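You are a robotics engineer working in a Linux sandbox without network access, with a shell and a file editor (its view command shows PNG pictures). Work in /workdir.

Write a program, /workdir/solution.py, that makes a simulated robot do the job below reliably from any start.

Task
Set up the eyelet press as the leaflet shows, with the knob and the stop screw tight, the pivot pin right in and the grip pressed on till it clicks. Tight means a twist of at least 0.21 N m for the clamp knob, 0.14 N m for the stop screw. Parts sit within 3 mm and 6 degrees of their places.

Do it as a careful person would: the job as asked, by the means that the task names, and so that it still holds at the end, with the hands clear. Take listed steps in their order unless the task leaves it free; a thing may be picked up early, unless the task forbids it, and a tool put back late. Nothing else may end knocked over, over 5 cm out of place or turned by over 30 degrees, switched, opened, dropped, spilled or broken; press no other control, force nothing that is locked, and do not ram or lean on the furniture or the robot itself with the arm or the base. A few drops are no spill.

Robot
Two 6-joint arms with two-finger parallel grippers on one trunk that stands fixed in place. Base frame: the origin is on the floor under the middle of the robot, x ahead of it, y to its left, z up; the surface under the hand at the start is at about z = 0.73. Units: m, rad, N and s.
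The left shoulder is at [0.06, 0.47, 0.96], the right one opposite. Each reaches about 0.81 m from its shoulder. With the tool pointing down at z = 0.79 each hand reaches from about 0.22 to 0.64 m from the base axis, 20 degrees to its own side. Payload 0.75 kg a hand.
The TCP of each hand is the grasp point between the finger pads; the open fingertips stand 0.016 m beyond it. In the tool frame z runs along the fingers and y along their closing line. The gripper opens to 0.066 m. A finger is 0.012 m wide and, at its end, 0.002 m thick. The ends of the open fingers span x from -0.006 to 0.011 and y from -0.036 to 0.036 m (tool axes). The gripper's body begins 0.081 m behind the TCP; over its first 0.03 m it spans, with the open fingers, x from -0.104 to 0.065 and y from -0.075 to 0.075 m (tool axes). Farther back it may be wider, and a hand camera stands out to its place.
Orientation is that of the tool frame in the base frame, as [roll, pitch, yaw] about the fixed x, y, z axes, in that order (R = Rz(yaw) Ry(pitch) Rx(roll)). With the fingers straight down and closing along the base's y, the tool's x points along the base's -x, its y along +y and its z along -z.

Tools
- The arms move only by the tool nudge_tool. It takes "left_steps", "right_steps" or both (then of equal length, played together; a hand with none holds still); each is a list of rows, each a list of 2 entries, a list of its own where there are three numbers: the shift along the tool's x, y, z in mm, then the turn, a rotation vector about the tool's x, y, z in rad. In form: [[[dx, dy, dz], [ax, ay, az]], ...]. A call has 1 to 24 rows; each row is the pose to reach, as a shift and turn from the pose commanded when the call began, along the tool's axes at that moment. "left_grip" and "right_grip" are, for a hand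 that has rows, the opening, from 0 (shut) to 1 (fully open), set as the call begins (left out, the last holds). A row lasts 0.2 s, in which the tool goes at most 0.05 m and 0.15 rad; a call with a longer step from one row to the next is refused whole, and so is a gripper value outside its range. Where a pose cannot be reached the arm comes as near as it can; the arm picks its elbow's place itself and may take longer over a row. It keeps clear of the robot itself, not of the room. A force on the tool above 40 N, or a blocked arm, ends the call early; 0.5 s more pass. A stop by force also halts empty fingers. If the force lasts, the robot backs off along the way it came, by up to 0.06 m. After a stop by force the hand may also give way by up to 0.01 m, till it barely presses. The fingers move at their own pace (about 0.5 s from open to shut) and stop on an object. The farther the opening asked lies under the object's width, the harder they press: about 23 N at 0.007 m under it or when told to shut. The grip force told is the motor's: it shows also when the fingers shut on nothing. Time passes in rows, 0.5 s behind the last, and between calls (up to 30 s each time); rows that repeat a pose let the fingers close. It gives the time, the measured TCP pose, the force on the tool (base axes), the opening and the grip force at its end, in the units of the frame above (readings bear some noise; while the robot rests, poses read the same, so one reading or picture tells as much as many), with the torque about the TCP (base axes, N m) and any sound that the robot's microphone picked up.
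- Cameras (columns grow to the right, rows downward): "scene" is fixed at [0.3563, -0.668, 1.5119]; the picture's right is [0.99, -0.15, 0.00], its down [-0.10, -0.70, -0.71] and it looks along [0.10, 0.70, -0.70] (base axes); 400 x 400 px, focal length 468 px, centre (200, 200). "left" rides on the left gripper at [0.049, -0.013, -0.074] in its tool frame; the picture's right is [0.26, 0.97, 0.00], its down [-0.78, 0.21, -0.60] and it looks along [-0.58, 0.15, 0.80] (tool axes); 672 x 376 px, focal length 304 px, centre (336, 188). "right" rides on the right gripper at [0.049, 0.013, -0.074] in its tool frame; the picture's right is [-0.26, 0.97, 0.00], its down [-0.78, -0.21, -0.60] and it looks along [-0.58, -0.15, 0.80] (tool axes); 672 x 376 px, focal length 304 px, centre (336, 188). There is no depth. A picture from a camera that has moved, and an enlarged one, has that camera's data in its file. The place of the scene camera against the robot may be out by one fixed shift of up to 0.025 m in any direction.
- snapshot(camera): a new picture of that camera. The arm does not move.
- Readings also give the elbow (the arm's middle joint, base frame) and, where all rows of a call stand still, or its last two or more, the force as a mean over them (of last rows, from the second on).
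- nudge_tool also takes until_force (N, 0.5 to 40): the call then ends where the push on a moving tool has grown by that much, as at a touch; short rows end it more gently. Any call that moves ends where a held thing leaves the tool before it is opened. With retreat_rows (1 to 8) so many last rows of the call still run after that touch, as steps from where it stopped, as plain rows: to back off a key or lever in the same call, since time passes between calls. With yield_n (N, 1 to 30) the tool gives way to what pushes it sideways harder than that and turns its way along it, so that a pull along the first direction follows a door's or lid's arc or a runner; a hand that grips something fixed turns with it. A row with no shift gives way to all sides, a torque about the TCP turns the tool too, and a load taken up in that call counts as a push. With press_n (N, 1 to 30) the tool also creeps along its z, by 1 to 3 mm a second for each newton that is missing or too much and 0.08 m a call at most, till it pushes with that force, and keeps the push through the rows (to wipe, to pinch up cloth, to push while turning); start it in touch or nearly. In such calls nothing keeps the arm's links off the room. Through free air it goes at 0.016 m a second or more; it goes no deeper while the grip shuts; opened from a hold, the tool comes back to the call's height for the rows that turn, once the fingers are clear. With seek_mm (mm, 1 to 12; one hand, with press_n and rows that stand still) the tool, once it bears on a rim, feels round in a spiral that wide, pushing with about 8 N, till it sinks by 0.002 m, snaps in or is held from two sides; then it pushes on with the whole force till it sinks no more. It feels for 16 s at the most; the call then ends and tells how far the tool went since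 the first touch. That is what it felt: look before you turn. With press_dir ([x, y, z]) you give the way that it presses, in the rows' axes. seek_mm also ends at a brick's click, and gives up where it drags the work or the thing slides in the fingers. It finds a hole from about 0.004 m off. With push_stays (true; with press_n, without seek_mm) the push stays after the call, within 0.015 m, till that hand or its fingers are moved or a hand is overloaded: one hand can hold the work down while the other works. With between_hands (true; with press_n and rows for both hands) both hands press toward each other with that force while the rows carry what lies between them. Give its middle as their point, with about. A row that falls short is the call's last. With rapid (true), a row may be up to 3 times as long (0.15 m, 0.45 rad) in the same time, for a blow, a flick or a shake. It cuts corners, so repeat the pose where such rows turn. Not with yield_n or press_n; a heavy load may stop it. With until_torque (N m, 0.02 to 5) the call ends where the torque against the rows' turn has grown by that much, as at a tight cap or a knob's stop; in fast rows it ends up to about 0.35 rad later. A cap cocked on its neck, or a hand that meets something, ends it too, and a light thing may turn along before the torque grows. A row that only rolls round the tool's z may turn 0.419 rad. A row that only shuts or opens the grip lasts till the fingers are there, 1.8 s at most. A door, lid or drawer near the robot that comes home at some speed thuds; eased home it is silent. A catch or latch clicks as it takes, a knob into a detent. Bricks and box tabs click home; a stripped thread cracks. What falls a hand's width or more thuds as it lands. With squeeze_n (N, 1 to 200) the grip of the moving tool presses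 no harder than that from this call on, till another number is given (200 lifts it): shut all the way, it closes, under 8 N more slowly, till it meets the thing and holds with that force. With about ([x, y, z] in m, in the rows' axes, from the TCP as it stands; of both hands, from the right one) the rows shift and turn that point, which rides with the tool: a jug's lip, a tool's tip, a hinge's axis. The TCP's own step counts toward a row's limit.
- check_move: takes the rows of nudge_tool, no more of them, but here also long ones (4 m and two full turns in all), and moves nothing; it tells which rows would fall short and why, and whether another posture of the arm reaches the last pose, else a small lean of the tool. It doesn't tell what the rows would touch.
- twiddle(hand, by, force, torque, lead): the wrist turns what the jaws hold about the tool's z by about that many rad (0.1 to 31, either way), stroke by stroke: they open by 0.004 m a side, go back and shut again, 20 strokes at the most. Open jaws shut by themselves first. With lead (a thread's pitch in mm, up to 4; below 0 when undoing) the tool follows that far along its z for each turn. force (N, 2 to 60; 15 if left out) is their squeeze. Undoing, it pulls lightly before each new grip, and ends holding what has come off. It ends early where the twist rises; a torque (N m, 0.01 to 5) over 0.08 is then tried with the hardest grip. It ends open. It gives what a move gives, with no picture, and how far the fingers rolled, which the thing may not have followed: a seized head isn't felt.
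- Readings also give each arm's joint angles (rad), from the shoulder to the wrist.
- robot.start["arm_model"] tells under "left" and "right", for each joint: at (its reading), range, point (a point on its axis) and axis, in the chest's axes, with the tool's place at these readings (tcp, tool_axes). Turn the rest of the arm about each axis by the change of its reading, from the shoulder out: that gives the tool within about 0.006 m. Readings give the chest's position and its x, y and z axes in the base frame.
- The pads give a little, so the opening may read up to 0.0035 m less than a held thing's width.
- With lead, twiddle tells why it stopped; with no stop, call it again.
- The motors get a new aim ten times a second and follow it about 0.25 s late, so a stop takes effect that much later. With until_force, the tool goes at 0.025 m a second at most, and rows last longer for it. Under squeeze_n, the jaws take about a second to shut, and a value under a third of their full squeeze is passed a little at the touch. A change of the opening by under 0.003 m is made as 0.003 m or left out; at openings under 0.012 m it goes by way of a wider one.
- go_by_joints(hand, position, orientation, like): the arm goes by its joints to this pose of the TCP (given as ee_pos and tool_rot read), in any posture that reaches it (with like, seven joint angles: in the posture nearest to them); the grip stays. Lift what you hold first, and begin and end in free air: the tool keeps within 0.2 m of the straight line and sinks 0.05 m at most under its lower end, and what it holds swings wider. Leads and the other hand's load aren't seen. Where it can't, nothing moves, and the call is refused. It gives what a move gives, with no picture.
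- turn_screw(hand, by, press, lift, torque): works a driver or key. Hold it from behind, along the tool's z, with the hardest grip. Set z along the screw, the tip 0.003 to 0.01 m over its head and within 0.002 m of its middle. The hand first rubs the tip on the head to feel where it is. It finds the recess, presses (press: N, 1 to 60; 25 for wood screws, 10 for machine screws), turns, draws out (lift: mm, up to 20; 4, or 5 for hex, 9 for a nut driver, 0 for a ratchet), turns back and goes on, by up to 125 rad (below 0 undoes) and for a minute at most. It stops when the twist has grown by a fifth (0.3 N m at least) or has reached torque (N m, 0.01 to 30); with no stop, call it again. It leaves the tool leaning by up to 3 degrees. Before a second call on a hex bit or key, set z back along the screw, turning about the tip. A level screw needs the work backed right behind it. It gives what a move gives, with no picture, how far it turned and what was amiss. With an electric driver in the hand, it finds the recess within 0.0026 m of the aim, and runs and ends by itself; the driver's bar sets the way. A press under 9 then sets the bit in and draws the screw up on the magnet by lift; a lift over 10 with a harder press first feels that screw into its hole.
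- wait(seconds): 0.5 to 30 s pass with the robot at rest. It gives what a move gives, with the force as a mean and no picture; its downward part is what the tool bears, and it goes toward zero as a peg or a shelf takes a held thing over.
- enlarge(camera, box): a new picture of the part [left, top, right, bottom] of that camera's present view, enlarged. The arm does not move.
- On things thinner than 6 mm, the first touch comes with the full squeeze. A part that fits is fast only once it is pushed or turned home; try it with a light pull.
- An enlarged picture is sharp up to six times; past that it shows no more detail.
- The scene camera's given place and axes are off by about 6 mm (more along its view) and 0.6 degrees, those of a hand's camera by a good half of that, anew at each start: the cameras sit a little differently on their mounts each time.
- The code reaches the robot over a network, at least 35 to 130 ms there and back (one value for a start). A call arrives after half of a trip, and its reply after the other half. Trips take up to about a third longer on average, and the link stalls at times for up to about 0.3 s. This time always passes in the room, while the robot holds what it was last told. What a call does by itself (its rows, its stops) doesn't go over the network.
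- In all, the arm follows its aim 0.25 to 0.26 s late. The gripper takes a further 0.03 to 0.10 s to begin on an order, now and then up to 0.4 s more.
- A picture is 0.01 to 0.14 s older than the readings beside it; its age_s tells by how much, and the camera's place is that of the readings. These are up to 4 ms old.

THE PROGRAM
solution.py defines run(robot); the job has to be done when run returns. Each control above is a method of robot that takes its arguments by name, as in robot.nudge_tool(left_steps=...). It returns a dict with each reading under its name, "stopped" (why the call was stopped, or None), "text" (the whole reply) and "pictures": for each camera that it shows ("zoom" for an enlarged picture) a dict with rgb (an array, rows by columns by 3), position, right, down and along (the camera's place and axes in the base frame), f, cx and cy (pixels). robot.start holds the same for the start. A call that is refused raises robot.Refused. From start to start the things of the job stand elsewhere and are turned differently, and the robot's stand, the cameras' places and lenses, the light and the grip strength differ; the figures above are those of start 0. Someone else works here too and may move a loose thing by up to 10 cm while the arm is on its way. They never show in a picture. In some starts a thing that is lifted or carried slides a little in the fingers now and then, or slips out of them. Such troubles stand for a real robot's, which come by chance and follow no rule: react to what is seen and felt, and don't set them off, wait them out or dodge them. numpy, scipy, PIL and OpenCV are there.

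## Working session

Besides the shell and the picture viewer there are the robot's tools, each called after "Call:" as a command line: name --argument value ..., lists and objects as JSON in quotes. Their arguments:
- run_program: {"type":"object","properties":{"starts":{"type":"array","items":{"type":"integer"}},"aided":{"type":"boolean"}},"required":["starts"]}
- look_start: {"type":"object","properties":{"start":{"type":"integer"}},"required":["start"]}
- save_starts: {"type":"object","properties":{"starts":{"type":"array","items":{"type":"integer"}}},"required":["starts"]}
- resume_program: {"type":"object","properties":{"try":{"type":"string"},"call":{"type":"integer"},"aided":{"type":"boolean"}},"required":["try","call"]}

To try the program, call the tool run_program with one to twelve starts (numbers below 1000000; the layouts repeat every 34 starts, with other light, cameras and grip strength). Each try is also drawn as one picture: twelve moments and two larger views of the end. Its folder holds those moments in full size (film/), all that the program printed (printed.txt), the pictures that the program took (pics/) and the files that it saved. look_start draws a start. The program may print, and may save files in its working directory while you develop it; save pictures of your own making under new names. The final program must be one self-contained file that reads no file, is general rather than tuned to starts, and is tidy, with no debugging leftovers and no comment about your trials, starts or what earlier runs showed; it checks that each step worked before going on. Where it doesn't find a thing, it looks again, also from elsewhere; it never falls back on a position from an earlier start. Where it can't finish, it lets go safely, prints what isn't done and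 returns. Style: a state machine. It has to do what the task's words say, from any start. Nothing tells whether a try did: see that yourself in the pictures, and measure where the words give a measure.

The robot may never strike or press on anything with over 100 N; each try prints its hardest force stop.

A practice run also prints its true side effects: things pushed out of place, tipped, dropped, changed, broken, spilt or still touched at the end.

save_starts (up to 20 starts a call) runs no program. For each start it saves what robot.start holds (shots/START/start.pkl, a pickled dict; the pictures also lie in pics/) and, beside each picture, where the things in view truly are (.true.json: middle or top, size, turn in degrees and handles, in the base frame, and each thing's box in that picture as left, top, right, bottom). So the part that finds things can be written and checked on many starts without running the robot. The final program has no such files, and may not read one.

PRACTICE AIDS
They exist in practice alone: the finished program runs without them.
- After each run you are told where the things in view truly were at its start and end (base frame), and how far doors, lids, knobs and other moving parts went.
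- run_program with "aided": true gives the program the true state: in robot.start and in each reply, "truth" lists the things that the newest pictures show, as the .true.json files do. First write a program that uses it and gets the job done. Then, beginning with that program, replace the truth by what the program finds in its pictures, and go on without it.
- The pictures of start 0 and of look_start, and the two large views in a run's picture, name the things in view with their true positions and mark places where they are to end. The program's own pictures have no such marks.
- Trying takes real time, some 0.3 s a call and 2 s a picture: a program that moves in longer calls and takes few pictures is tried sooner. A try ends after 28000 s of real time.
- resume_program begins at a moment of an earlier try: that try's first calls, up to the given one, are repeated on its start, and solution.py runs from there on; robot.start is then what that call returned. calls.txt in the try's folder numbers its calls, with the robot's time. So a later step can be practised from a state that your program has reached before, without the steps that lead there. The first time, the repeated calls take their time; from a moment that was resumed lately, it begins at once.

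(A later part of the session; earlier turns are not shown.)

```bash
cd /workdir && cat src/a_base.py src/b_shape.py src/c_models.py
```

```text
import copy
import itertools
import math
from functools import lru_cache

import cv2
import numpy as np
from scipy.optimize import least_squares
from scipy.spatial import ConvexHull
from scipy.spatial.distance import cdist
from scipy.spatial.transform import Rotation

DEG = math.pi / 180
MM = 0.001
EX, EY, EZ = np.eye(3)
HANDS = ("left", "right")
OTHER = {"left": "right", "right": "left"}
BOARDS = ("rack", "rest")
TURNED = ("die", "knob", "screw", "spring", "ram", "pin", "grip")


# ---------------------------------------------------------------- geometry

def unit(v):
    v = np.asarray(v, float)
    return v / (np.linalg.norm(v, axis=-1, keepdims=True) + 1e-12)


def norm(v):
    return float(np.linalg.norm(v))


def wrap(a):
    return (a + math.pi) % (2 * math.pi) - math.pi


def rot(v):
    """Rotation matrix of a rotation vector."""
    return cv2.Rodrigues(np.asarray(v, float))[0]


def rotvec(R):
    return Rotation.from_matrix(R).as_rotvec()


def pose(R=None, p=(0, 0, 0)):
    T = np.eye(4)
    if R is not None:
        T[:3, :3] = R
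    T[:3, 3] = p
    return T


def inv(T):
    return pose(T[:3, :3].T, -T[:3, :3].T @ T[:3, 3])


def apply(T, P):
    return np.asarray(P, float) @ T[:3, :3].T + T[:3, 3]


def shifted(T, d):
    return pose(T[:3, :3], T[:3, 3] + d)


def turned(T, v, about):
    """T turned by the rotation vector v about a point, both in T's parent frame."""
    R = rot(v)
    return pose(R @ T[:3, :3], R @ (T[:3, 3] - about) + about)


def gap(A, B):
    """Shift and turn, in the parent's axes, that lead from pose A to pose B."""
    return B[:3, 3] - A[:3, 3], rotvec(B[:3, :3] @ A[:3, :3].T)


def blend(A, B, s):
    d, w = gap(A, B)
    return pose(rot(w * s) @ A[:3, :3], A[:3, 3] + d * s)


def swing(a, b):
    """The shortest rotation vector that takes direction a to direction b."""
    c = np.cross(a, b)
    if norm(c) < 1e-9 and np.dot(a, b) < 0:
        return unit(np.cross(a, EX if abs(a[0]) < 0.8 else EY)) * math.pi
    return unit(c) * math.atan2(norm(c), np.dot(a, b))


def heading(v):
    return math.atan2(v[1], v[0])


def tool_axes(yaw, tilt):
    """Fingers down, then leaned by tilt so that they point toward the heading yaw."""
    return rot(EZ * yaw) @ rot(EY * (math.pi - tilt))


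# -------------------------------------------------------------- kinematics

SIDE = {"left": -1.0, "right": 1.0}
SHOULDER = {"left": np.array([0.06, 0.47, 0.96]), "right": np.array([0.06, -0.47, 0.96])}
LINKS = np.array([[0, 0, 0], [0.05955, 0, 0.3], [0, 0, 0.2], [0, 0, 0.1], [0, 0, 0.1047], [0, 0, 0.095]])


def joint_frames(hand, q):
    """Points and axes of the six joints, and the tool's pose."""
    R, p = np.eye(3), SHOULDER[hand].copy()
    points, axes = np.empty((6, 3)), np.empty((6, 3))
    for j in range(6):
        local = EY if j in (1, 2, 4) else EZ * SIDE[hand]
        points[j], axes[j] = p, R @ local
        R = R @ rot(local * q[j])
        p = p + R @ LINKS[j]
    return points, axes, pose(R, p)


def forward(hand, q):
    return joint_frames(hand, q)[2]


def inverse(hand, T, like=None):
    """Joint angles (elbow up) for a tool pose, or None when it is beyond the arm's length."""
    w = T[:3, 3] - (LINKS[4, 2] + LINKS[5, 2]) * T[:3, 2] - SHOULDER[hand]
    upper, fore = norm(LINKS[1]), LINKS[2, 2] + LINKS[3, 2]
    kink = math.atan2(LINKS[1, 0], LINKS[1, 2])
    c = (w @ w - upper ** 2 - fore ** 2) / (2 * upper * fore)
    if abs(c) >= 1:
        return None
    bend = math.acos(c)
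    a = heading(w)
    lean = math.atan2(math.hypot(w[0], w[1]), w[2]) - math.atan2(fore * math.sin(bend), upper + fore * c)
    q2, q3 = lean - kink, bend + kink
    W = (rot(EZ * a) @ rot(EY * (q2 + q3))).T @ T[:3, :3]
    q5 = math.acos(min(1, max(-1, W[2, 2])))
    q4, q6 = math.atan2(W[1, 2], W[0, 2]), math.atan2(W[2, 1], -W[2, 0])
    s = SIDE[hand]
    q = np.array([s * a, q2, q3, s * q4, q5, s * q6])
    if like is None:
        return q
    flipped = np.array([s * a, q2, q3, s * wrap(q4 + math.pi), -q5, s * wrap(q6 + math.pi)])
    return min(q, flipped, key=lambda v: norm(v - like))


# ------------------------------------------------------------------ shapes

ALONG_X = pose(np.array([[0, 0, 1.0], [1, 0, 0], [0, 1, 0]]))
ALONG_Y = pose(np.array([[0, 1.0, 0], [0, 0, 1], [1, 0, 0]]))
UPRIGHT = np.eye(4)


def at(x, y, z=0.0, frame=UPRIGHT):
    return shifted(frame, (x, y, z))


def arc(x, y, r, start, end, n=8):
    return [(x + r * math.cos(a), y + r * math.sin(a)) for a in np.linspace(start, end, n + 1) * DEG]


def rect(x0, x1, y0, y1):
    return [(x0, y0), (x1, y0), (x1, y1), (x0, y1)]


class Shape:
    """A rigid thing: edge samples to find it by, convex pieces for sight and clearance.

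    It is drawn up in millimetres and kept in metres.
    """

    def __init__(self, step=1.0):
        self.step, self.bevel, self.opaque, self.rows, self.pieces = step, 0.0, True, [], []

    def edge(self, a, b, n1, n2, frame=UPRIGHT):
        n1, n2 = unit(n1), unit(n2)
        inset = (n1 + n2) * self.bevel * (n1 @ n2 < 0.3)
        a, b = apply(frame, a - inset), apply(frame, b - inset)
        n = int(norm(b - a) / self.step + 0.3183) or 1
        s = (np.arange(n)[:, None] + 0.5) / n
        rest = np.r_[unit(b - a), frame[:3, :3] @ n1, frame[:3, :3] @ n2, norm(b - a) / n * MM]
        self.rows.append(np.c_[(a + s * (b - a)) * MM, np.tile(rest, (n, 1))])

    def solid(self, points, frame=UPRIGHT):
        self.pieces.append(apply(frame, points) * MM)

    def slab(self, outline, lo, hi, frame=UPRIGHT):
        self.solid([(x, y, z) for x, y in outline for z in (lo, hi)], frame)

    def prism(self, outline, lo, hi, frame=UPRIGHT, foot=True, solid=True):
        """An anticlockwise outline drawn out from lo to hi."""
        P = np.c_[np.array(outline, float), np.zeros(len(outline))]
        Q = np.roll(P, -1, 0)
        N = np.cross(Q - P, EZ)
        for i in range(len(P)):
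            self.edge(P[i] + EZ * hi, Q[i] + EZ * hi, N[i], EZ, frame)
            self.edge(P[i] + EZ * lo, P[i] + EZ * hi, N[i], N[i - 1], frame)
            if foot:
                self.edge(P[i] + EZ * lo, Q[i] + EZ * lo, N[i], -EZ, frame)
        if solid:
            self.slab(outline, lo, hi, frame)

    def lathe(self, profile, frame=UPRIGHT, n=40, flute=0.0):
        """A turned surface, with eight flutes if they have a depth; the profile (r, z) runs with the material on its left."""
        P = np.array(profile, float)
        slope = unit(np.diff(P, axis=0))

        def outward(a):
            return np.array([math.cos(a), math.sin(a), 0]) * (1 - flute * math.sin(4 * a) ** 2)

        def point(i, a):
            return outward(a) * P[i, 0] + EZ * P[i, 1]

        def normal(i, a):
            return np.cross(outward(a + h) - outward(a - h), outward(a) * slope[i, 0] + EZ * slope[i, 1])

        h = math.pi / n
        for a in np.arange(n) * 2 * h:
            for i in range(len(P) - 1):
                if i:
                    self.edge(point(i, a - h), point(i, a + h), normal(i - 1, a), normal(i, a), frame)
                if slope[i, 1] > 0.05:
                    self.edge(point(i, a), point(i + 1, a), normal(i, a - h), normal(i, a + h), frame)

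    def rod(self, profile, frame=UPRIGHT):
        self.solid([(x, y, z) for r, z in profile for x, y in arc(0, 0, r, 0, 337.5, 15)], frame)

    def hole(self, r, z, frame=UPRIGHT):
        self.bevel = 0.0
        self.lathe([(r + 1, z), (r, z), (r, z - 1)], frame, 32)

    def done(self):
        planes = [np.unique(ConvexHull(p).equations.round(6), axis=0) for p in self.pieces]
        self.planes = np.vstack(planes)
        self.starts = np.cumsum([0] + [len(p) for p in planes[:-1]])
        corners = np.vstack(self.pieces)
        self.middle = (corners.min(0) + corners.max(0)) / 2
        self.radius = np.linalg.norm(corners - self.middle, axis=1).max()
        rows = np.vstack(self.rows) if self.rows else np.zeros((0, 13))
        self.P, self.D, self.A, self.B, self.length = rows[:, :3], rows[:, 3:6], rows[:, 6:9], rows[:, 9:12], rows[:, 12]
        self.sharp = (self.A * self.B).sum(1) < math.cos(24 * DEG)
        return self

    def distance(self, P):
        """A lower bound of each point's distance; below zero inside."""
        d = P @ self.planes[:, :3].T + self.planes[:, 3]
        return np.maximum.reduceat(d, self.starts, axis=1).min(1)

    def hides(self, P, eye, grow):
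        """Which points the shape, grown by so much, hides from the eye."""
        a = (P @ self.planes[:, :3].T + (self.planes[:, 3] - grow)).astype(np.float32)
        b = (self.planes[:, :3] @ eye + (self.planes[:, 3] - grow)).astype(np.float32)
        rise = b - a
        t = -a / np.where(np.abs(rise) < 1e-9, np.float32(1e-9), rise)
        enter = np.maximum.reduceat(np.where(rise < 0, t, 0), self.starts, axis=1)
        leave = np.minimum.reduceat(np.where(rise >= 0, t, 1), self.starts, axis=1)
        return (np.maximum(enter, 0) < np.minimum(leave, 1)).any(1)

    def facing(self, eye):
        """The samples that would show as an edge from the eye, and which of them lie on an outline."""
        v = eye - self.P
        a, b = (v * self.A).sum(1) > 0, (v * self.B).sum(1) > 0
        index = np.flatnonzero(np.where(self.sharp, a | b, a != b))
        return index, (a != b)[index]


def V(x):
    return x


def press_shape():
    """Origin on the bench under the ram; x is the way the shoe slides in, y points to the column."""
    s = Shape(1.5)
    w, front, back, r, top = 45.0, -50.0, 110.0, V(10.39), 14.0
    tw, tip, tr = V(27.05), V(-81.97), V(8.43)
    plate = (arc(r - w, front + r, r, 180, 270) + arc(w - r, front + r, r, 270, 360)
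             + arc(w - r, back - r, r, 0, 90) + arc(r - w, back - r, r, 90, 180))
    tongue = [(-w, tw)] + arc(tip + tr, tw - tr, tr, 90, 180) + arc(tip + tr, tr - tw, tr, 180, 270) + [(-w, -tw)]
    s.bevel = V(0.0521)
    s.prism(plate + tongue, V(0.2636), top, solid=False)
    s.slab(plate, -2, top)
    s.slab(tongue + [(0, 0)], -2, top)
    s.hole(V(3.24), top, at(V(-59.93), 0))
    bx, washer, thick = V(32.96), V(6.56), V(1.34)
    for y in (V(-37.98), V(97.91)):
        for x in (-bx, bx):
            s.lathe([(washer, top), (washer, top + thick), (0, top + thick)], at(x, y), 24)
            s.rod([(4.8, top), (4.8, top + 4.8)], at(x, y))
    inner, outer, near, far, high = V(15.42), V(21.10), V(-35.97), V(26.16), V(20.11)
    rail = [(inner, top), (outer, top), (outer, high), (V(16.50), high), (inner, V(18.49))]
    s.prism(rail, near, far, ALONG_X)
    s.prism([(-y, z) for y, z in rail[::-1]], near, far, ALONG_X)
    half, stop, rear, high = V(15.31), V(20.81), V(26.13), V(21.87)
    s.prism([(top, rear), (top, stop), (V(19.74), stop), (high, V(20.20)), (high, rear)], -half, half, ALONG_Y)
    deck, cw, neck, foot = V(120.05), V(14.97), V(12.58), V(46.94)
    spine = [(V(95.83), top), (V(90.01), V(79.75)), (V(81.91), V(106.04)), (V(60.47), deck)]
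    throat = [(neck, deck), (neck, V(84.09)), (V(37.93), V(81.83)), (V(51.92), V(65.97)), (V(53.95), V(35.10)), (foot, top)]
    s.prism(spine + throat, -cw, cw, ALONG_X, solid=False)
    for piece in (spine + throat[3:5], spine[2:] + throat[:3], spine[2:] + throat[2:4], spine[:2] + throat[4:]):
        s.slab(piece, -cw, cw, ALONG_X)
    guide, chin, ring, brim, seat = V(18.73), V(80.02), V(17.02), V(123.00), V(11.56)
    s.lathe([(ring, deck), (ring, brim), (V(12.47), brim), (seat, V(121.92)), (seat, deck), (8, deck)])
    s.bevel = V(0.1276)
    s.lathe([(0, chin), (guide, chin), (guide, deck), (ring, deck)])
    s.rod([(guide, chin), (guide, deck)])
    for a in range(0, 360, 45):
        s.slab(arc(0, 0, ring, a, a + 45, 2) + arc(0, 0, 13, a, a + 45, 1), deck - 1, brim)
    nose = V(10.69)
    s.prism([(-nose, -12)] + arc(0, V(-38.04), nose, 180, 360, 16) + [(nose, -12)], V(100.21), deck)
    py, pz, cheek, slot, face, eye = V(44.05), V(163.91), V(15.94), V(6.47), V(14.45), V(4.44)
    outline = [(py - cheek, deck - 2), (py + cheek, deck - 2)] + arc(py, V(163.77), cheek, 0, 180, 16)
    s.prism(outline, -face, -slot, ALONG_X)
    s.prism(outline, slot, face, ALONG_X)
    s.slab(rect(-slot - 1, slot + 1, py + 9, py + cheek), deck, pz + 6)
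    s.rod([(9, face), (9, face + 5)], at(0, py, pz, ALONG_X))
    s.hole(V(7.07), deck)
    s.hole(V(3.42), deck, at(0, V(-37.98)))
    s.hole(eye, face, at(0, py, pz, pose(rot(-EY * 90 * DEG))))
    return s.done()


def finger_shape():
    """One finger in the tool's axes, the inner edge of its tip at y = 0."""
    s = Shape(0.7)
    toe, end = V(0.0969), V(16.15)
    offset = V(0.1385)
    bx, bz, br = V(19.96), V(-50.93), V(7.20)

    def inner(x, z):
        return np.array([x, offset + toe * (end - z), z])

    tip_back, tip_front, knee, heel = (V(-2.39), end), (V(7.53), end), (V(18.63), V(-39.16)), (V(-26.04), -51)
    outline = [heel, tip_back, tip_front, knee] + arc(bx, bz, br, 45, -45, 6)
    window = [(V(12.96), -47), (V(9.96), V(-43.83)), (V(1.41), V(-1.84)), (V(-15.60), -50)]
    for line in (outline, window):
        for a, b in zip(line, line[1:]):
            s.edge(inner(*a), inner(*b), -EY, np.cross(inner(*b) - inner(*a), EY))
    thick = [(end, V(2.01)), (-6, V(11.77)), (-26, V(20.57))]
    back = [(np.interp(z, [knee[1], end], [knee[0], tip_front[0]]), y, z) for z, y in thick]
    for a, b in zip(back, back[1:]):
        s.edge(a, b, (1, 0, 0.15), (0, 1, 0.4))
    thick += [(-41, 25.7), (-60, 27.5), (-81, 27.5)]
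    for piece in ([tip_back, tip_front, (back[2][0], -26), knee, (15, -81), (-25, -81), heel, (-19, -26)],
                  [knee, (0, -50)] + arc(bx, bz, br, 45, -90, 6)):
        s.solid([inner(*p) for p in piece] + [(x, np.interp(-z, *zip(*[(-a, b) for a, b in thick])), z) for x, z in piece])
    return s.done()


@lru_cache(maxsize=32)
def jaws_shape(width):
    """Both fingers at an opening."""
    s, rows = Shape(), np.vstack(FINGER.rows)
    rows[:, 1] += width / 2
    for side in (1, -1):
        s.rows.append(rows * ([1, side, 1] * 4 + [1]))
        s.pieces += [(p + EY * width / 2) * [1, side, 1] for p in FINGER.pieces]
    return s.done()


def turned_shape(*sections, step=0.5):
    """A turned part from its tip up; each section is a convex stretch of the profile."""
    s = Shape(step)
    profile = [p for section in sections for p in section]
    s.lathe([(0, profile[0][1])] + profile + [(0, profile[-1][1])])
    for section in sections:
        s.rod(section)
    return s


def die_shape():
    stem, r, neck, top = V(6.14), 11.0, V(9.32), V(20.82)
    return turned_shape([(stem - 1, 0), (stem, 1), (stem, neck)], [(r, neck), (r, V(18.61)), (V(9.01), top)],
                        [(V(4.46), top), (V(3.17), V(23.17))]).done()


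def knob_shape():
    stem, boss, r, collar, chin, top = V(2.70), V(6.73), 14.0, V(17.91), V(26.00), 39.0
    s = turned_shape([(stem - 0.7, 0), (stem, 0.7), (stem, collar)], [(boss, collar), (boss, chin)])
    head = [(V(12.86), chin), (r, V(26.97)), (r, V(37.04)), (V(11.94), top)]
    s.lathe([(boss, chin)] + head + [(0, top)], n=64, flute=V(1.33) / r)
    s.rod([(radius - 0.4, z) for radius, z in head])
    return s.done()


def screw_shape():
    stem, boss, r, collar, chin, top = V(2.52), V(5.26), V(10.63), V(9.09), V(23.08), 33.0
    return turned_shape([(stem - 0.7, 0), (stem, 0.7), (stem, collar)], [(boss, collar), (boss, chin)],
                        [(r, chin), (r, top)]).done()


def spring_shape():
    s = Shape(0.8)
    coil, wire, turns, closed, rise, half = V(9.82), V(0.92), V(3.01), V(1.98), V(9.84), V(12.05)
    t = np.linspace(-turns, turns, 217)
    z = 13 + np.interp(t, (-turns, -closed, closed, turns), (-half, -rise, rise, half))
    out = np.c_[np.cos(2 * math.pi * t), np.sin(2 * math.pi * t), 0 * t]
    for a in np.arange(12) * 30 * DEG:
        line = out * (coil + wire * math.cos(a)) + np.outer(z + wire * math.sin(a), EZ)
        for i in range(len(t) - 1):
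            faces = [unit(out[i] + out[i + 1]) * math.cos(b) + EZ * math.sin(b) for b in (a - 15 * DEG, a + 15 * DEG)]
            s.edge(line[i], line[i + 1], *faces)
    s.rod([(10.75, 0), (10.75, 26)])
    s.done().sharp[:] = False
    s.opaque = False
    return s


def ram_shape():
    shaft, r, chin = V(6.94), 13.0, V(99.97)
    return turned_shape([(V(3.00), 0), (shaft, V(7.94)), (shaft, chin)], [(r, chin), (r, V(108.27)), (V(11.48), 110)],
                        step=1).done()


def pin_shape():
    shaft, boss, r, collar, chin, top = V(3.89), V(6.03), V(8.90), V(28.96), V(32.03), 47.0
    return turned_shape([(V(1.65), 0), (shaft, V(1.98)), (shaft, collar)], [(boss, collar), (boss, chin)],
                        [(V(7.64), chin), (r, V(32.52)), (r, V(45.20)), (V(7.36), top)]).done()


def grip_shape():
    r = V(10.67)
    s = turned_shape([(V(9.33), 0), (r, V(0.86)), (r, V(60.08)), (V(7.13), 64)])
    s.hole(V(6.06), 0, pose(rot(EX * math.pi)))
    return s.done()


def lever_shape():
    """Origin in the eye; z runs to the tang, y along the eye, x up."""
    s = Shape(0.8)
    h, w, shoulder, tang, end = V(7.64), V(6.05), V(138.18), V(4.72), V(174.63)
    s.prism([(shoulder, -h), (shoulder, h)] + arc(0, 0, h, 90, 270, 12), -w, w, ALONG_Y)
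    profile = [(tang, shoulder), (tang, V(172.45)), (V(2.11), end)]
    s.lathe([(tang + 1, shoulder)] + profile + [(0, end)], n=24)
    s.rod(profile)
    eye = V(4.68)
    for side in (1, -1):
        s.hole(eye, w, pose(rot(EX * side * 90 * DEG)))
    return s.done()


def shoe_shape():
    """Origin under the die's hole; x is the way it slides in."""
    s = Shape(0.8)
    w, nose, cut, top = V(14.88), V(19.93), V(2.82), V(9.53)
    tail = nose - 106
    s.prism([(tail, -w), (nose - cut, -w), (nose, cut - w), (nose, w - cut), (nose - cut, w), (tail, w)], 0, top)
    s.hole(V(6.38), top)
    s.hole(V(3.63), top, at(V(-60.02), 0))
    return s.done()


def rack_shape():
    s = Shape(1.5)
    top = V(10.86)
    s.prism(rect(-54, 54, -95, 95), 0, top)
    for x, y, r, bore, high in ((V(-28.07), V(62.83), V(14.62), V(8.34), V(42.64)), (V(-28.03), V(0.4236), V(13.50), V(6.49), V(20.59)),
                                (V(28.20), V(0.3781), V(10.45), V(3.40), V(20.56)), (V(28.22), V(62.63), V(10.52), V(3.29), V(30.59)),
                                (V(0.0395), V(-59.90), V(7.07), 0, V(19.51))):
        s.lathe([(r + 1, top), (r, top), (r, high), (0, high)], at(x, y), 32)
        s.rod([(r, top), (r, high)], at(x, y))
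        if bore:
            s.hole(bore, high, at(x, y))
    return s.done()


def rest_shape():
    s = Shape(1.5)
    top = V(11.58)
    s.prism(rect(-105, 105, -65, 65), 0, top)
    for block in ((V(-75.20), V(-65.31), V(26.22), V(53.84), 24), (V(19.73), V(29.97), V(26.17), V(54.56), 24),
                  (V(-72.08), V(-48.14), V(-33.98), V(-20.25), V(24.84)), (V(-72.22), V(-48.03), V(-56.95), V(-45.79), V(17.49)),
                  (V(21.19), V(29.27), V(-46.10), V(-14.01), V(22.08)), (V(57.91), V(66.95), V(-45.86), V(-14.22), V(23.38))):
        s.prism(rect(*block[:4]), top, block[4])
    return s.done()


def boxes_shape(*boxes):
    s = Shape()
    for box in boxes:
        s.slab(rect(*box[:4]), *box[4:])
    return s.done()


def backdrop_shape():
    """The room that is left alone: the leaflet and the wall behind the press, and the workplaces to its sides."""
    s = Shape()
    s.slab([(0, 130), (275, 255), (275, 600), (0, 600)], -1200, 1200, ALONG_Y)
    s.slab(rect(380, 600, -1200, 1200), 0, 1000)
    s.slab(rect(-320, 300, 500, 1200), 0, 70)
    s.slab(rect(-320, 300, -1200, -440), 0, 70)
    return s.done()


FINGER = finger_shape()
SHAPES = {"press": press_shape(), "rack": rack_shape(), "rest": rest_shape(), "shoe": shoe_shape(), "die": die_shape(),
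          "knob": knob_shape(), "screw": screw_shape(), "spring": spring_shape(), "ram": ram_shape(),
          "lever": lever_shape(), "pin": pin_shape(), "grip": grip_shape(), "backdrop": backdrop_shape(),
          "unknown": boxes_shape((-300, 500, -700, 700, 0, 190), (220, 500, -700, 700, 0, 280)),
          "clutter": boxes_shape((-300, 500, -700, 700, 0, 125)),
          "palm": boxes_shape((-35, 35, -75, 75, -110, -81), (-35, 35, -35, 35, -220, -100), (-110, -35, -30, 30, -150, -90),
                              (35, 68, -28, 28, -97, -68))}
```

```bash
cd /workdir && cat src/d_vision.py src/e_plan.py src/f_calib.py
```

```text
# ------------------------------------------------------------ edge fitting

def compass(n):
    return np.rint(np.arctan2(n[:, 1], n[:, 0]) * 8 / math.pi).astype(int) % 8


class View:
    """A picture with its lens, the camera's pose T and the shapes that stand in the way."""

    def __init__(self, picture, T, screens=()):
        self.rgb = np.asarray(picture["rgb"], np.uint8)
        self.f, self.centre = float(picture["f"]), np.array([picture["cx"], picture["cy"]], float) - 0.5
        self.size = np.array(self.rgb.shape[1::-1])
        self.T, self.screens = T, list(screens)
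        self.soft = cv2.GaussianBlur(20 * np.sqrt(self.rgb.astype(np.float32) + 12), (0, 0), 0.8)
        self._maps = None

    def moved(self, T, screens):
        view = copy.copy(self)
        view.T, view.screens = T, list(screens)
        return view

    def crop(self, point, radius, density):
        """The part within radius of a point, resampled to so many pixels a metre."""
        uv, depth = self.project(point)
        low = np.clip(uv - radius * self.f / depth, 0, self.size - 24).astype(int)
        high = np.clip(uv + radius * self.f / depth, low + 24, self.size).astype(int)
        scale = min(density * depth / self.f, 2.0)
        rgb = cv2.resize(self.rgb[low[1]:high[1], low[0]:high[0]], None, fx=scale, fy=scale,
                         interpolation=cv2.INTER_AREA if scale < 1 else cv2.INTER_CUBIC)
        cx, cy = (self.centre + 0.5 - low) * scale
        return View({"rgb": rgb, "f": self.f * scale, "cx": cx, "cy": cy}, self.T, self.screens)

    def cover(self, items, grow=0):
        """Mask of the pixels that shapes cover."""
        mask = np.zeros(self.size[::-1], np.uint8)
        for shape, T in items:
            for piece in shape.pieces:
                uv = np.clip(self.project(apply(T, piece))[0], -3e4, 3e4)
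                cv2.fillConvexPoly(mask, cv2.convexHull(np.rint(uv).astype(np.int32)), 1)
        return cv2.dilate(mask, np.ones((2 * grow + 1, 2 * grow + 1), np.uint8)) > 0

    def fingers(self, grow=4):
        return self.cover([(shape, self.T @ T) for shape, T in self.screens], grow)

    def project(self, P):
        c = (np.asarray(P) - self.T[:3, 3]) @ self.T[:3, :3]
        z = np.maximum(c[..., 2], 1e-3)
        return self.centre + self.f * c[..., :2] / z[..., None], z

    def rays(self, uv):
        n = (np.asarray(uv, float) - self.centre) / self.f
        return np.concatenate([n, np.ones(n.shape[:-1] + (1,))], -1) @ self.T[:3, :3].T

    def on_level(self, uv, z):
        d = self.rays(uv)
        return self.T[:3, 3] + d * ((z - self.T[2, 3]) / np.minimum(d[..., 2:], -1e-3))

    def inside(self, uv, margin=3):
        return ((uv >= margin) & (uv <= self.size - 1 - margin)).all(-1)

    def open_to(self, P, others=(), grow=0.0006):
        """Which points are in the picture and hidden neither by the fingers nor by the other shapes."""
        free = self.inside(self.project(P)[0])
        for shape, T in [(s, self.T @ C) for s, C in self.screens] + list(others):
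            back = inv(T)
            Q, eye = apply(back, P), apply(back, self.T[:3, 3])
            near = free & (np.linalg.norm(np.cross(unit(Q - eye), shape.middle - eye), axis=1) < shape.radius + grow)
            if near.any():
                free[near] = ~shape.hides(Q[near], eye, grow)
        return free

    def samples(self, shape, T, others=(), most=700):
        """Indices of edge samples of a shape that show in this view, spread evenly in the picture."""
        eye = apply(inv(T), self.T[:3, 3])
        index = shape.facing(eye)[0]
        uv = self.project(apply(T, shape.P[index]))[0]
        keep = self.inside(uv)
        index, uv = index[keep], uv[keep]
        ahead = self.project(apply(T, shape.P[index] + shape.D[index] * shape.length[index, None]))[0]
        run = np.cumsum(np.minimum(np.linalg.norm(ahead - uv, axis=1), 12))
        if len(index):
            index = index[np.diff(np.r_[0, run] // max(2.0, run[-1] / most)) > 0]
        if shape.opaque:
            index = index[~shape.hides(shape.P[index], eye, -0.0003)]
        return index[self.open_to(apply(T, shape.P[index]), others)]

    def normals(self, P, D):
        uv, z = self.project(P)
        t = unit(self.project(P + D * 1e-4)[0] - uv)
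        return uv, np.c_[-t[:, 1], t[:, 0]], z

    def peaks(self, uv, n, reach):
        """Places and strengths of the edges met within reach along each normal."""
        s = np.arange(-reach - 2, reach + 3, dtype=float)
        t = np.c_[n[:, 1], -n[:, 0]]
        line = 0
        for side in (-2.4, -1.2, 0, 1.2, 2.4):
            grid = ((uv + side * t)[:, None] + s[None, :, None] * n[:, None]).astype(np.float32)
            line = line + cv2.remap(self.soft, grid, None, cv2.INTER_LINEAR, borderMode=cv2.BORDER_REPLICATE)
        d = (line[:, 2:] - line[:, :-2]) / 10
        grey = d.mean(2)
        g = np.sqrt(grey ** 2 + 1.5 * ((d - grey[..., None]) ** 2).sum(2))
        a, b, c = g[:, :-2], g[:, 1:-1], g[:, 2:]
        top = (b >= a) & (b > c)
        place = s[2:-2] + np.clip(0.5 * (a - c) / np.minimum(a - 2 * b + c, -1e-6), -0.5, 0.5)
        floor = max(0.3, float(np.percentile(g, 25)))
        strength = np.maximum(b - 1.3 * min(floor, 0.8), 0)
        return place, np.where(top, strength / (strength + 1.2), 0)

    def maps(self):
        """For eight directions, how much each pixel looks like an edge across that direction."""
        if self._maps is None:
            gx, gy = (cv2.Sobel(self.soft, cv2.CV_32F, i, 1 - i) / 8 for i in (1, 0))

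            def product(a, b):
                return cv2.GaussianBlur(1.5 * (a * b).sum(2) - 3.5 * a.mean(2) * b.mean(2), (0, 0), 0.8)

            xx, xy, yy = product(gx, gx), product(gx, gy), product(gy, gy)
            size = np.hypot(xx - yy, 2 * xy) + 1e-6
            g = np.maximum(np.sqrt(size) - 1.3 * np.sqrt(np.median(size)), 0)
            g = g / (g + 1.2)
            self._maps = [g * np.maximum(((xx - yy) * math.cos(a) + 2 * xy * math.sin(a)) / size, 0) ** 2
                          for a in np.arange(8) * math.pi / 4]
            self._blurred = {}
        return self._maps

    def response(self, blur):
        maps = self.maps()
        if blur not in self._blurred:
            stack = np.array([cv2.GaussianBlur(m, (0, 0), blur) for m in maps])
            self._blurred[blur] = stack - 0.7 * stack.mean(0)
        return self._blurred[blur]

    def match(self, shape, T, blur):
        """A quick score of how well a shape's edges lie on the picture's, whatever may hide them."""
        uv, n, _ = self.normals(apply(T, shape.P[::3]), shape.D[::3] @ T[:3, :3].T)
        keep = self.inside(uv)
        u, v = np.rint(uv[keep]).astype(int).T
        return float(self.response(blur)[compass(n[keep]), v, u].sum())

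    def slide(self, shape, T, reach, others=(), blur=1.5, most=300):
        """The best match of the shape's edges when shifted in the picture: (score, shift in pixels, count)."""
        index = self.samples(shape, T, others, most)
        if len(index) < 12:
            return 0.0, np.zeros(2), 0
        uv, n, _ = self.normals(apply(T, shape.P[index]), shape.D[index] @ T[:3, :3].T)
        stack, (w, h) = self.response(blur), self.size
        total = np.zeros((2 * reach + 1, 2 * reach + 1), np.float32)
        for k, (u, v) in zip(compass(n), np.rint(uv).astype(int) - reach):
            u0, v0, u1, v1 = max(u, 0), max(v, 0), min(u + 2 * reach + 1, w), min(v + 2 * reach + 1, h)
            total[v0 - v:v1 - v, u0 - u:u1 - u] += stack[k, v0:v1, u0:u1]
        v, u = np.unravel_index(total.argmax(), total.shape)
        return float(total[v, u]) / len(index), np.array([u, v], float) - reach, len(index)


def spread(shift, turn, R=None):
    """Information matrix of a pose that is known to within shift (m) and turn (rad) along the axes R."""
    sigma = np.r_[np.ones(3) * shift, np.ones(3) * turn]
    M = np.kron(np.eye(2), np.eye(3) if R is None else R)
    return M @ np.diag(1 / sigma ** 2) @ M.T


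def nudged(T, x):
    return pose(rot(x[3:]) @ T[:3, :3], T[:3, 3] + x[:3])


class Fit:
    """A fitted pose T, its information matrix, the share of edges found (support) and their number."""

    def __init__(self, T, info=None, support=0.0, count=0, matches=()):
        self.T, self.support, self.count, self.matches = T, support, count, matches
        self.info = np.zeros((6, 6)) if info is None else info


def fit_edges(shape, T, views, prior, others=(), widths=(6, 4, 2.5, 1.5, 1.0), anchor=None, most=700):
    """Moves a shape from T until its edges lie on those of the views; the prior ties it to the anchor."""
    anchor = T if anchor is None else anchor
    result = Fit(T)
    for width in widths:
        found = []
        for view in views:
            index = view.samples(shape, T, others, most)
            if len(index) >= 6:
                uv, n, _ = view.normals(apply(T, shape.P[index]), shape.D[index] @ T[:3, :3].T)
                found.append((view, index, uv, n) + view.peaks(uv, n, int(2.5 * width + 1.5)))
        count = sum(len(f[1]) for f in found)
        if count < 12:
            return Fit(T)
        for _ in range(4):
            H, b, agree, matches = np.zeros((6, 6)), np.zeros(6), 0.0, []
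            for view, index, uv0, n, place, strength in found:
                P = apply(T, shape.P[index])
                uv, z = view.project(P)
                off = place - ((uv - uv0) * n).sum(1)[:, None]
                weight = strength * np.exp(-0.5 * (off / width) ** 2)
                rows, best = np.arange(len(P)), weight.argmax(1)
                off, weight = off[rows, best], weight[rows, best]
                g = (np.c_[n * view.f, -((uv - view.centre) * n).sum(1)] / z[:, None]) @ view.T[:3, :3].T
                J = np.c_[g, np.cross(P - T[:3, 3], g)]
                H += J.T @ (J * weight[:, None])
                b += J.T @ (off * weight)
                agree += weight.sum()
                matches.append((view, index, off, weight, J))
            trust = 1 / (width ** 2 * max(1.0, count / 80))
            step = np.linalg.solve(H * trust + prior, b * trust + prior @ np.concatenate(gap(T, anchor)))
            T = nudged(T, step)
        result = Fit(T, H * trust, agree / count, count, matches)
    return result


# ---------------------------------------------------------------- planning

BENCH_Z = 0.73
STAND_X, STAND_Z = 0.18, 0.835
EASY_LOW = np.array([-2.9, -1.6, 0.45, -2.93, 0.2, -2.9])
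EASY_HIGH = np.array([2.9, 1.19, 2.95, 2.93, 2.08, 2.9])
CAMERA = {"left": pose(rot(np.array([-31.15, -23.99, 72.43]) * DEG), (0.0478, -0.0132, -0.0745)),
          "right": pose(rot(np.array([-25.67, -33.39, 100.78]) * DEG), (0.0483, 0.0124, -0.0753))}


@lru_cache(maxsize=64)
def hand_balls(hand, width_mm):
    """Rows (x, y, z, radius) in the tool's axes that cover the gripper."""
    balls = []
    for z in (16.5, 13, 9, 4, -2, -9, -17, -27, -38, -50, -62, -75):
        back, front = np.interp(z, (-75, -51, 16.5), (-24, -27, -3.3)), np.interp(z, (-75, -50, -38, 16.5), (22, 27, 18, 7))
        inner, outer = 0.09 * (16.5 - z), np.interp(z, (-60, -41, -26, 16.5), (27.5, 25.5, 20, 1.6))
        for x in np.linspace(back, front, 3 if z > -5 else 5):
            balls += [(x, side * (width_mm / 2 + y), z, max(0, -z / 40)) for y in (inner, outer) for side in (1, -1)]
    balls += [(x * (19 if abs(y) < 50 else 9), y, -94, 15) for x in (-1, 1) for y in range(-63, 64, 18)]
    balls += [(-10, 0, z, 33) for z in (-122, -145, -170)] + [(0, 0, -198, 36), (-48, 0, -127, 17)]
    balls += [(x, y, z, 13) for x, z in ((-98, -108), (-103, -119), (-86, -115), (-73, -126)) for y in (-12, 0, 12)]
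    balls += [(53, 14 * SIDE[hand], -83, 14), (36, 12 * SIDE[hand], -90, 9), (-31, 0, -96, 12)]
    return np.array(balls) * MM


def body_balls(hand, q, width, held=None):
    """Centres and radii of the balls that cover an arm, and what it holds, at the joint angles q."""
    points, _, T = joint_frames(hand, q)
    balls = hand_balls(hand, round(width / MM))
    if held is not None:
        balls = np.vstack([balls, np.c_[held, np.zeros(len(held))]])
    limbs = np.vstack([np.linspace(points[2], points[4], 9)[1:], np.linspace(points[1], points[2], 6)[2:]])
    return np.vstack([apply(T, balls[:, :3]), limbs]), np.r_[balls[:, 3], np.full(len(limbs), 0.04)]


def off_stand(P):
    """Distance of an arm's balls from the robot's stand and, but for the upper arm's, from the feet of the arms."""
    feet = np.maximum(np.hypot(P[:, 0] - 0.06, np.abs(P[:, 1]) - 0.47) - 0.075, P[:, 2] - 0.97)
    feet[-4:] = 1
    return np.minimum(np.maximum(P[:, 0] - STAND_X, P[:, 2] - STAND_Z), feet)


def strain(q):
    """A cost that grows as a posture nears the ends of the arm's range."""
    if not comfortable(q):
        return math.inf
    excess = np.maximum([q[1] - 1, 0.95 - q[2], q[2] - 2.6, 0.6 - q[4], q[4] - 1.8, abs(q[3]) - 2.2, abs(q[5]) - 2.5], 0)
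    return 8 * excess @ excess + 0.3 * q[3] ** 2 + 0.05 * q[5] ** 2


def comfortable(q, slack=0.0):
    """Whether a posture keeps off the joint limits, the stretched elbow and the straight wrist."""
    return q is not None and (q > EASY_LOW + slack).all() and (q < EASY_HIGH - slack).all()


class Space:
    """The free space of one arm: obstacles are (shape, pose) pairs, rival is the other arm's balls."""

    def __init__(self, hand, obstacles, width, held=None, rival=None):
        self.hand, self.width, self.held, self.rival = hand, width, held, rival
        self.obstacles = [(shape, inv(T), apply(T, shape.middle)) for shape, T in obstacles]

    def room(self, q, width=None):
        """The smallest gap between the arm and anything else."""
        P, r = body_balls(self.hand, q, self.width if width is None else width, self.held)
        least = min((P[:, 2] - r).min() - BENCH_Z, (off_stand(P) - r).min(), 0.06)
        for shape, back, middle in self.obstacles:
            near = np.linalg.norm(P - middle, axis=1) - r < shape.radius + max(least, 0)
            if near.any():
                least = min(least, (shape.distance(apply(back, P[near])) - r[near]).min())
        if self.rival is not None:
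            least = min(least, (cdist(P, self.rival[0]) - r[:, None] - self.rival[1]).min() - 0.008)
        return least

    def crowding(self, q, width):
        """A cost that grows as the arm nears other things; infinite where it would touch one."""
        P, r = body_balls(self.hand, q, width)
        gaps = [P[:, 2] - r - BENCH_Z, off_stand(P) - r - 0.005]
        if min(g.min() for g in gaps) < 0.001:
            return math.inf
        for shape, back, middle in self.obstacles:
            near = np.linalg.norm(P - middle, axis=1) - r < shape.radius + 0.012
            if near.any():
                gaps.append(np.ones(len(P)))
                gaps[-1][near] = shape.distance(apply(back, P[near])) - r[near]
        if self.rival is not None:
            gaps.append((cdist(P, self.rival[0]) - self.rival[1]).min(1) - r - 0.008)
        gaps = np.array(gaps)
        gaps = np.r_[gaps[:, r < 0.005].min(1), gaps[:, r >= 0.005].min(1) / 2]
        return np.exp(-gaps / 0.0025).sum() * 4 if gaps.min() > 0.001 else math.inf

    def passable(self, a, b, margin):
        n = int(np.abs((b - a) * [0.6, 0.6, 0.5, 0.2, 0.25, 0.12]).sum() / 0.015) + 2
        order = sorted(range(1, n), key=lambda i: -(i & -i))
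        return all(self.room(a + (b - a) * i / n) > margin for i in order)

    def raised(self, q, height):
        """A posture above q, drawn toward the shoulder as far as the arm's length demands."""
        T = forward(self.hand, q)
        inward = unit((SHOULDER[self.hand] - T[:3, 3]) * [1, 1, 0])
        for draw in (0, 0.04, 0.08, 0.15):
            above = inverse(self.hand, shifted(T, EZ * height + inward * draw))
            if comfortable(above) and np.abs(above - q).max() < 1.5:
                return above
        return q - [0, 2 * height, 0, 0, 0, 0]

    def route(self, a, b, margin=0.02):
        """Postures that lead from a to b through free space, or None."""
        margin = min(margin, 0.8 * self.room(a) - 0.0005, 0.8 * self.room(b) - 0.0005,
                     self.room(a) - 0.0005, self.room(b) - 0.0005)
        if self.passable(a, b, margin):
            return [b]
        for height in (0.04, 0.09, 0.16, 0.24):
            path = [a, self.raised(a, height), self.raised(b, height), b]
            if all(self.passable(p, q, margin) for p, q in zip(path, path[1:])):
                return path[1:]
        return self.explore(a, b, margin)

    def explore(self, a, b, margin):
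        """Grows a random tree from each end until the two meet."""
        rng = np.random.default_rng(1)
        low = np.maximum(np.minimum(a, b) - [0.6, 0.9, 0.6, 0.8, 0.5, 0.8], EASY_LOW)
        high = np.minimum(np.maximum(a, b) + [0.3, 0.1, 0.6, 0.8, 0.5, 0.8], EASY_HIGH)
        trees = [[[a]], [[b]]]
        for k in range(1500):
            own, other = trees[k % 2], trees[1 - k % 2]
            aim = rng.uniform(low, high)
            branch = min(own, key=lambda p: norm(p[-1] - aim))
            tip = branch[-1] + (aim - branch[-1]) * min(1, rng.uniform(0.1, 0.6) / norm(aim - branch[-1]))
            if self.room(tip) > margin and self.passable(branch[-1], tip, margin):
                own.append(branch + [tip])
                mate = min(other, key=lambda p: norm(p[-1] - tip))
                if self.passable(tip, mate[-1], margin):
                    path = own[-1] + mate[::-1]
                    return (path[::-1] if k % 2 else path)[1:]
        return None


# ------------------------------------------------------------- calibration

def twists(points, axes, about):
    """How a point moves and turns with each joint, one column a joint."""
    return np.vstack([np.cross(axes, about - points).T, axes.T])


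class Calibration:
    """Joint offsets, camera mounts and the press's pose, learnt from the hand cameras' sights of the press."""

    def __init__(self):
        self.offset = {h: np.zeros(6) for h in HANDS}
        self.mount = dict(CAMERA)
        self.mount_seen = {h: (CAMERA[h], spread(0.003, 0.006)) for h in HANDS}
        self.recent = {h: [] for h in HANDS}
        self.press = None
        self.sights = []

    def true_angles(self, hand, q):
        """Motor angles corrected by the offsets and by what the last sights near them left unexplained."""
        total, extra = 0.15, np.zeros(6)
        for age, (near, rest) in enumerate(self.recent[hand][::-1]):
            weight = 0.5 ** age * math.exp(-0.5 * (norm(q - near) / 0.3) ** 2)
            total, extra = total + weight, extra + weight * rest
        return q + self.offset[hand] + extra / total

    def motor_angles(self, hand, q):
        guess = q - self.offset[hand]
        return guess + q - self.true_angles(hand, guess)

    def tool(self, hand, q):
        return forward(hand, self.true_angles(hand, q))

    def _mismatch(self, hand, q, seen, cover):
        points, axes, tool = joint_frames(hand, q + self.offset[hand])
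        camera = tool @ self.mount[hand]
        T = camera @ seen
        by_joints = twists(points, axes, T[:3, 3])
        R = tool[:3, :3]
        by_mount = np.hstack([np.vstack([R, np.zeros((3, 3))]), twists(tool[:3, 3], R.T, T[:3, 3])])
        M = np.kron(np.eye(2), camera[:3, :3])
        weight = np.linalg.inv(M @ cover @ M.T + by_joints @ by_joints.T * JOINT_NOISE ** 2)
        return np.concatenate(gap(T, self.press)), by_joints, by_mount, weight

    def add(self, hand, q, camera, fit, solve=True):
        """Takes in a fit of the press that was made with the camera thought to be at that pose."""
        M = np.kron(np.eye(2), camera[:3, :3])
        cover = M.T @ np.linalg.inv(fit.info + spread(0.1, 0.5)) @ M
        sight = (hand, q, inv(camera) @ fit.T, cover)
        self.sights = self.sights[:30] + self.sights[30:][-30:] + [sight]
        if self.press is None:
            self.press = pose(rot(EZ * heading(fit.T[:3, 0])), np.r_[fit.T[:2, 3], BENCH_Z])
        if solve:
            self.solve()
        error, by_joints, _, weight = self._mismatch(*sight)
        self.recent[hand] = self.recent[hand][-3:] + [(q, JOINT_NOISE ** 2 * by_joints.T @ weight @ error)]
        return math.sqrt(error @ weight @ error / 6)

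    def solve(self):
        for _ in range(3 if len(self.sights) < 20 else 1):
            H, b = np.zeros((28, 28)), np.zeros(28)
            for k, hand in enumerate(HANDS):
                o, m = slice(12 * k, 12 * k + 6), slice(12 * k + 6, 12 * k + 12)
                H[o, o] = np.diag(OFFSET_SPREAD ** -2.0)
                b[o] = -H[o, o] @ self.offset[hand]
                seen, H[m, m] = self.mount_seen[hand]
                b[m] = H[m, m] @ np.concatenate(gap(UPRIGHT, seen @ inv(self.mount[hand])))
            H[24:, 24:] = np.diag([1.0, 1.0, 0.0005 ** -2, 1.0])
            b[26] = H[26, 26] * (BENCH_Z - self.press[2, 3])
            for sight in self.sights:
                error, by_joints, by_mount, weight = self._mismatch(*sight)
                if sum(s[0] == sight[0] for s in self.sights) > 5:
                    weight = weight / (1 + error @ weight @ error / 60)
                J, k = np.zeros((6, 28)), 12 * HANDS.index(sight[0])
                J[:, k:k + 12], J[:, 24:] = np.hstack([by_joints, by_mount]), -np.eye(6)[:, [0, 1, 2, 5]]
                H += J.T @ weight @ J
                b += J.T @ weight @ error
            step = np.linalg.solve(H, b)
            for k, hand in enumerate(HANDS):
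                self.offset[hand] = self.offset[hand] + step[12 * k:12 * k + 6]
                self.mount[hand] = nudged(UPRIGHT, step[12 * k + 6:12 * k + 12]) @ self.mount[hand]
            self.press = nudged(self.press, np.r_[step[24:27], 0, 0, step[27]])


JOINT_NOISE = 0.0012
OFFSET_SPREAD = np.array([0.012, 0.01, 0.01, 0.035, 0.025, 0.05])
```

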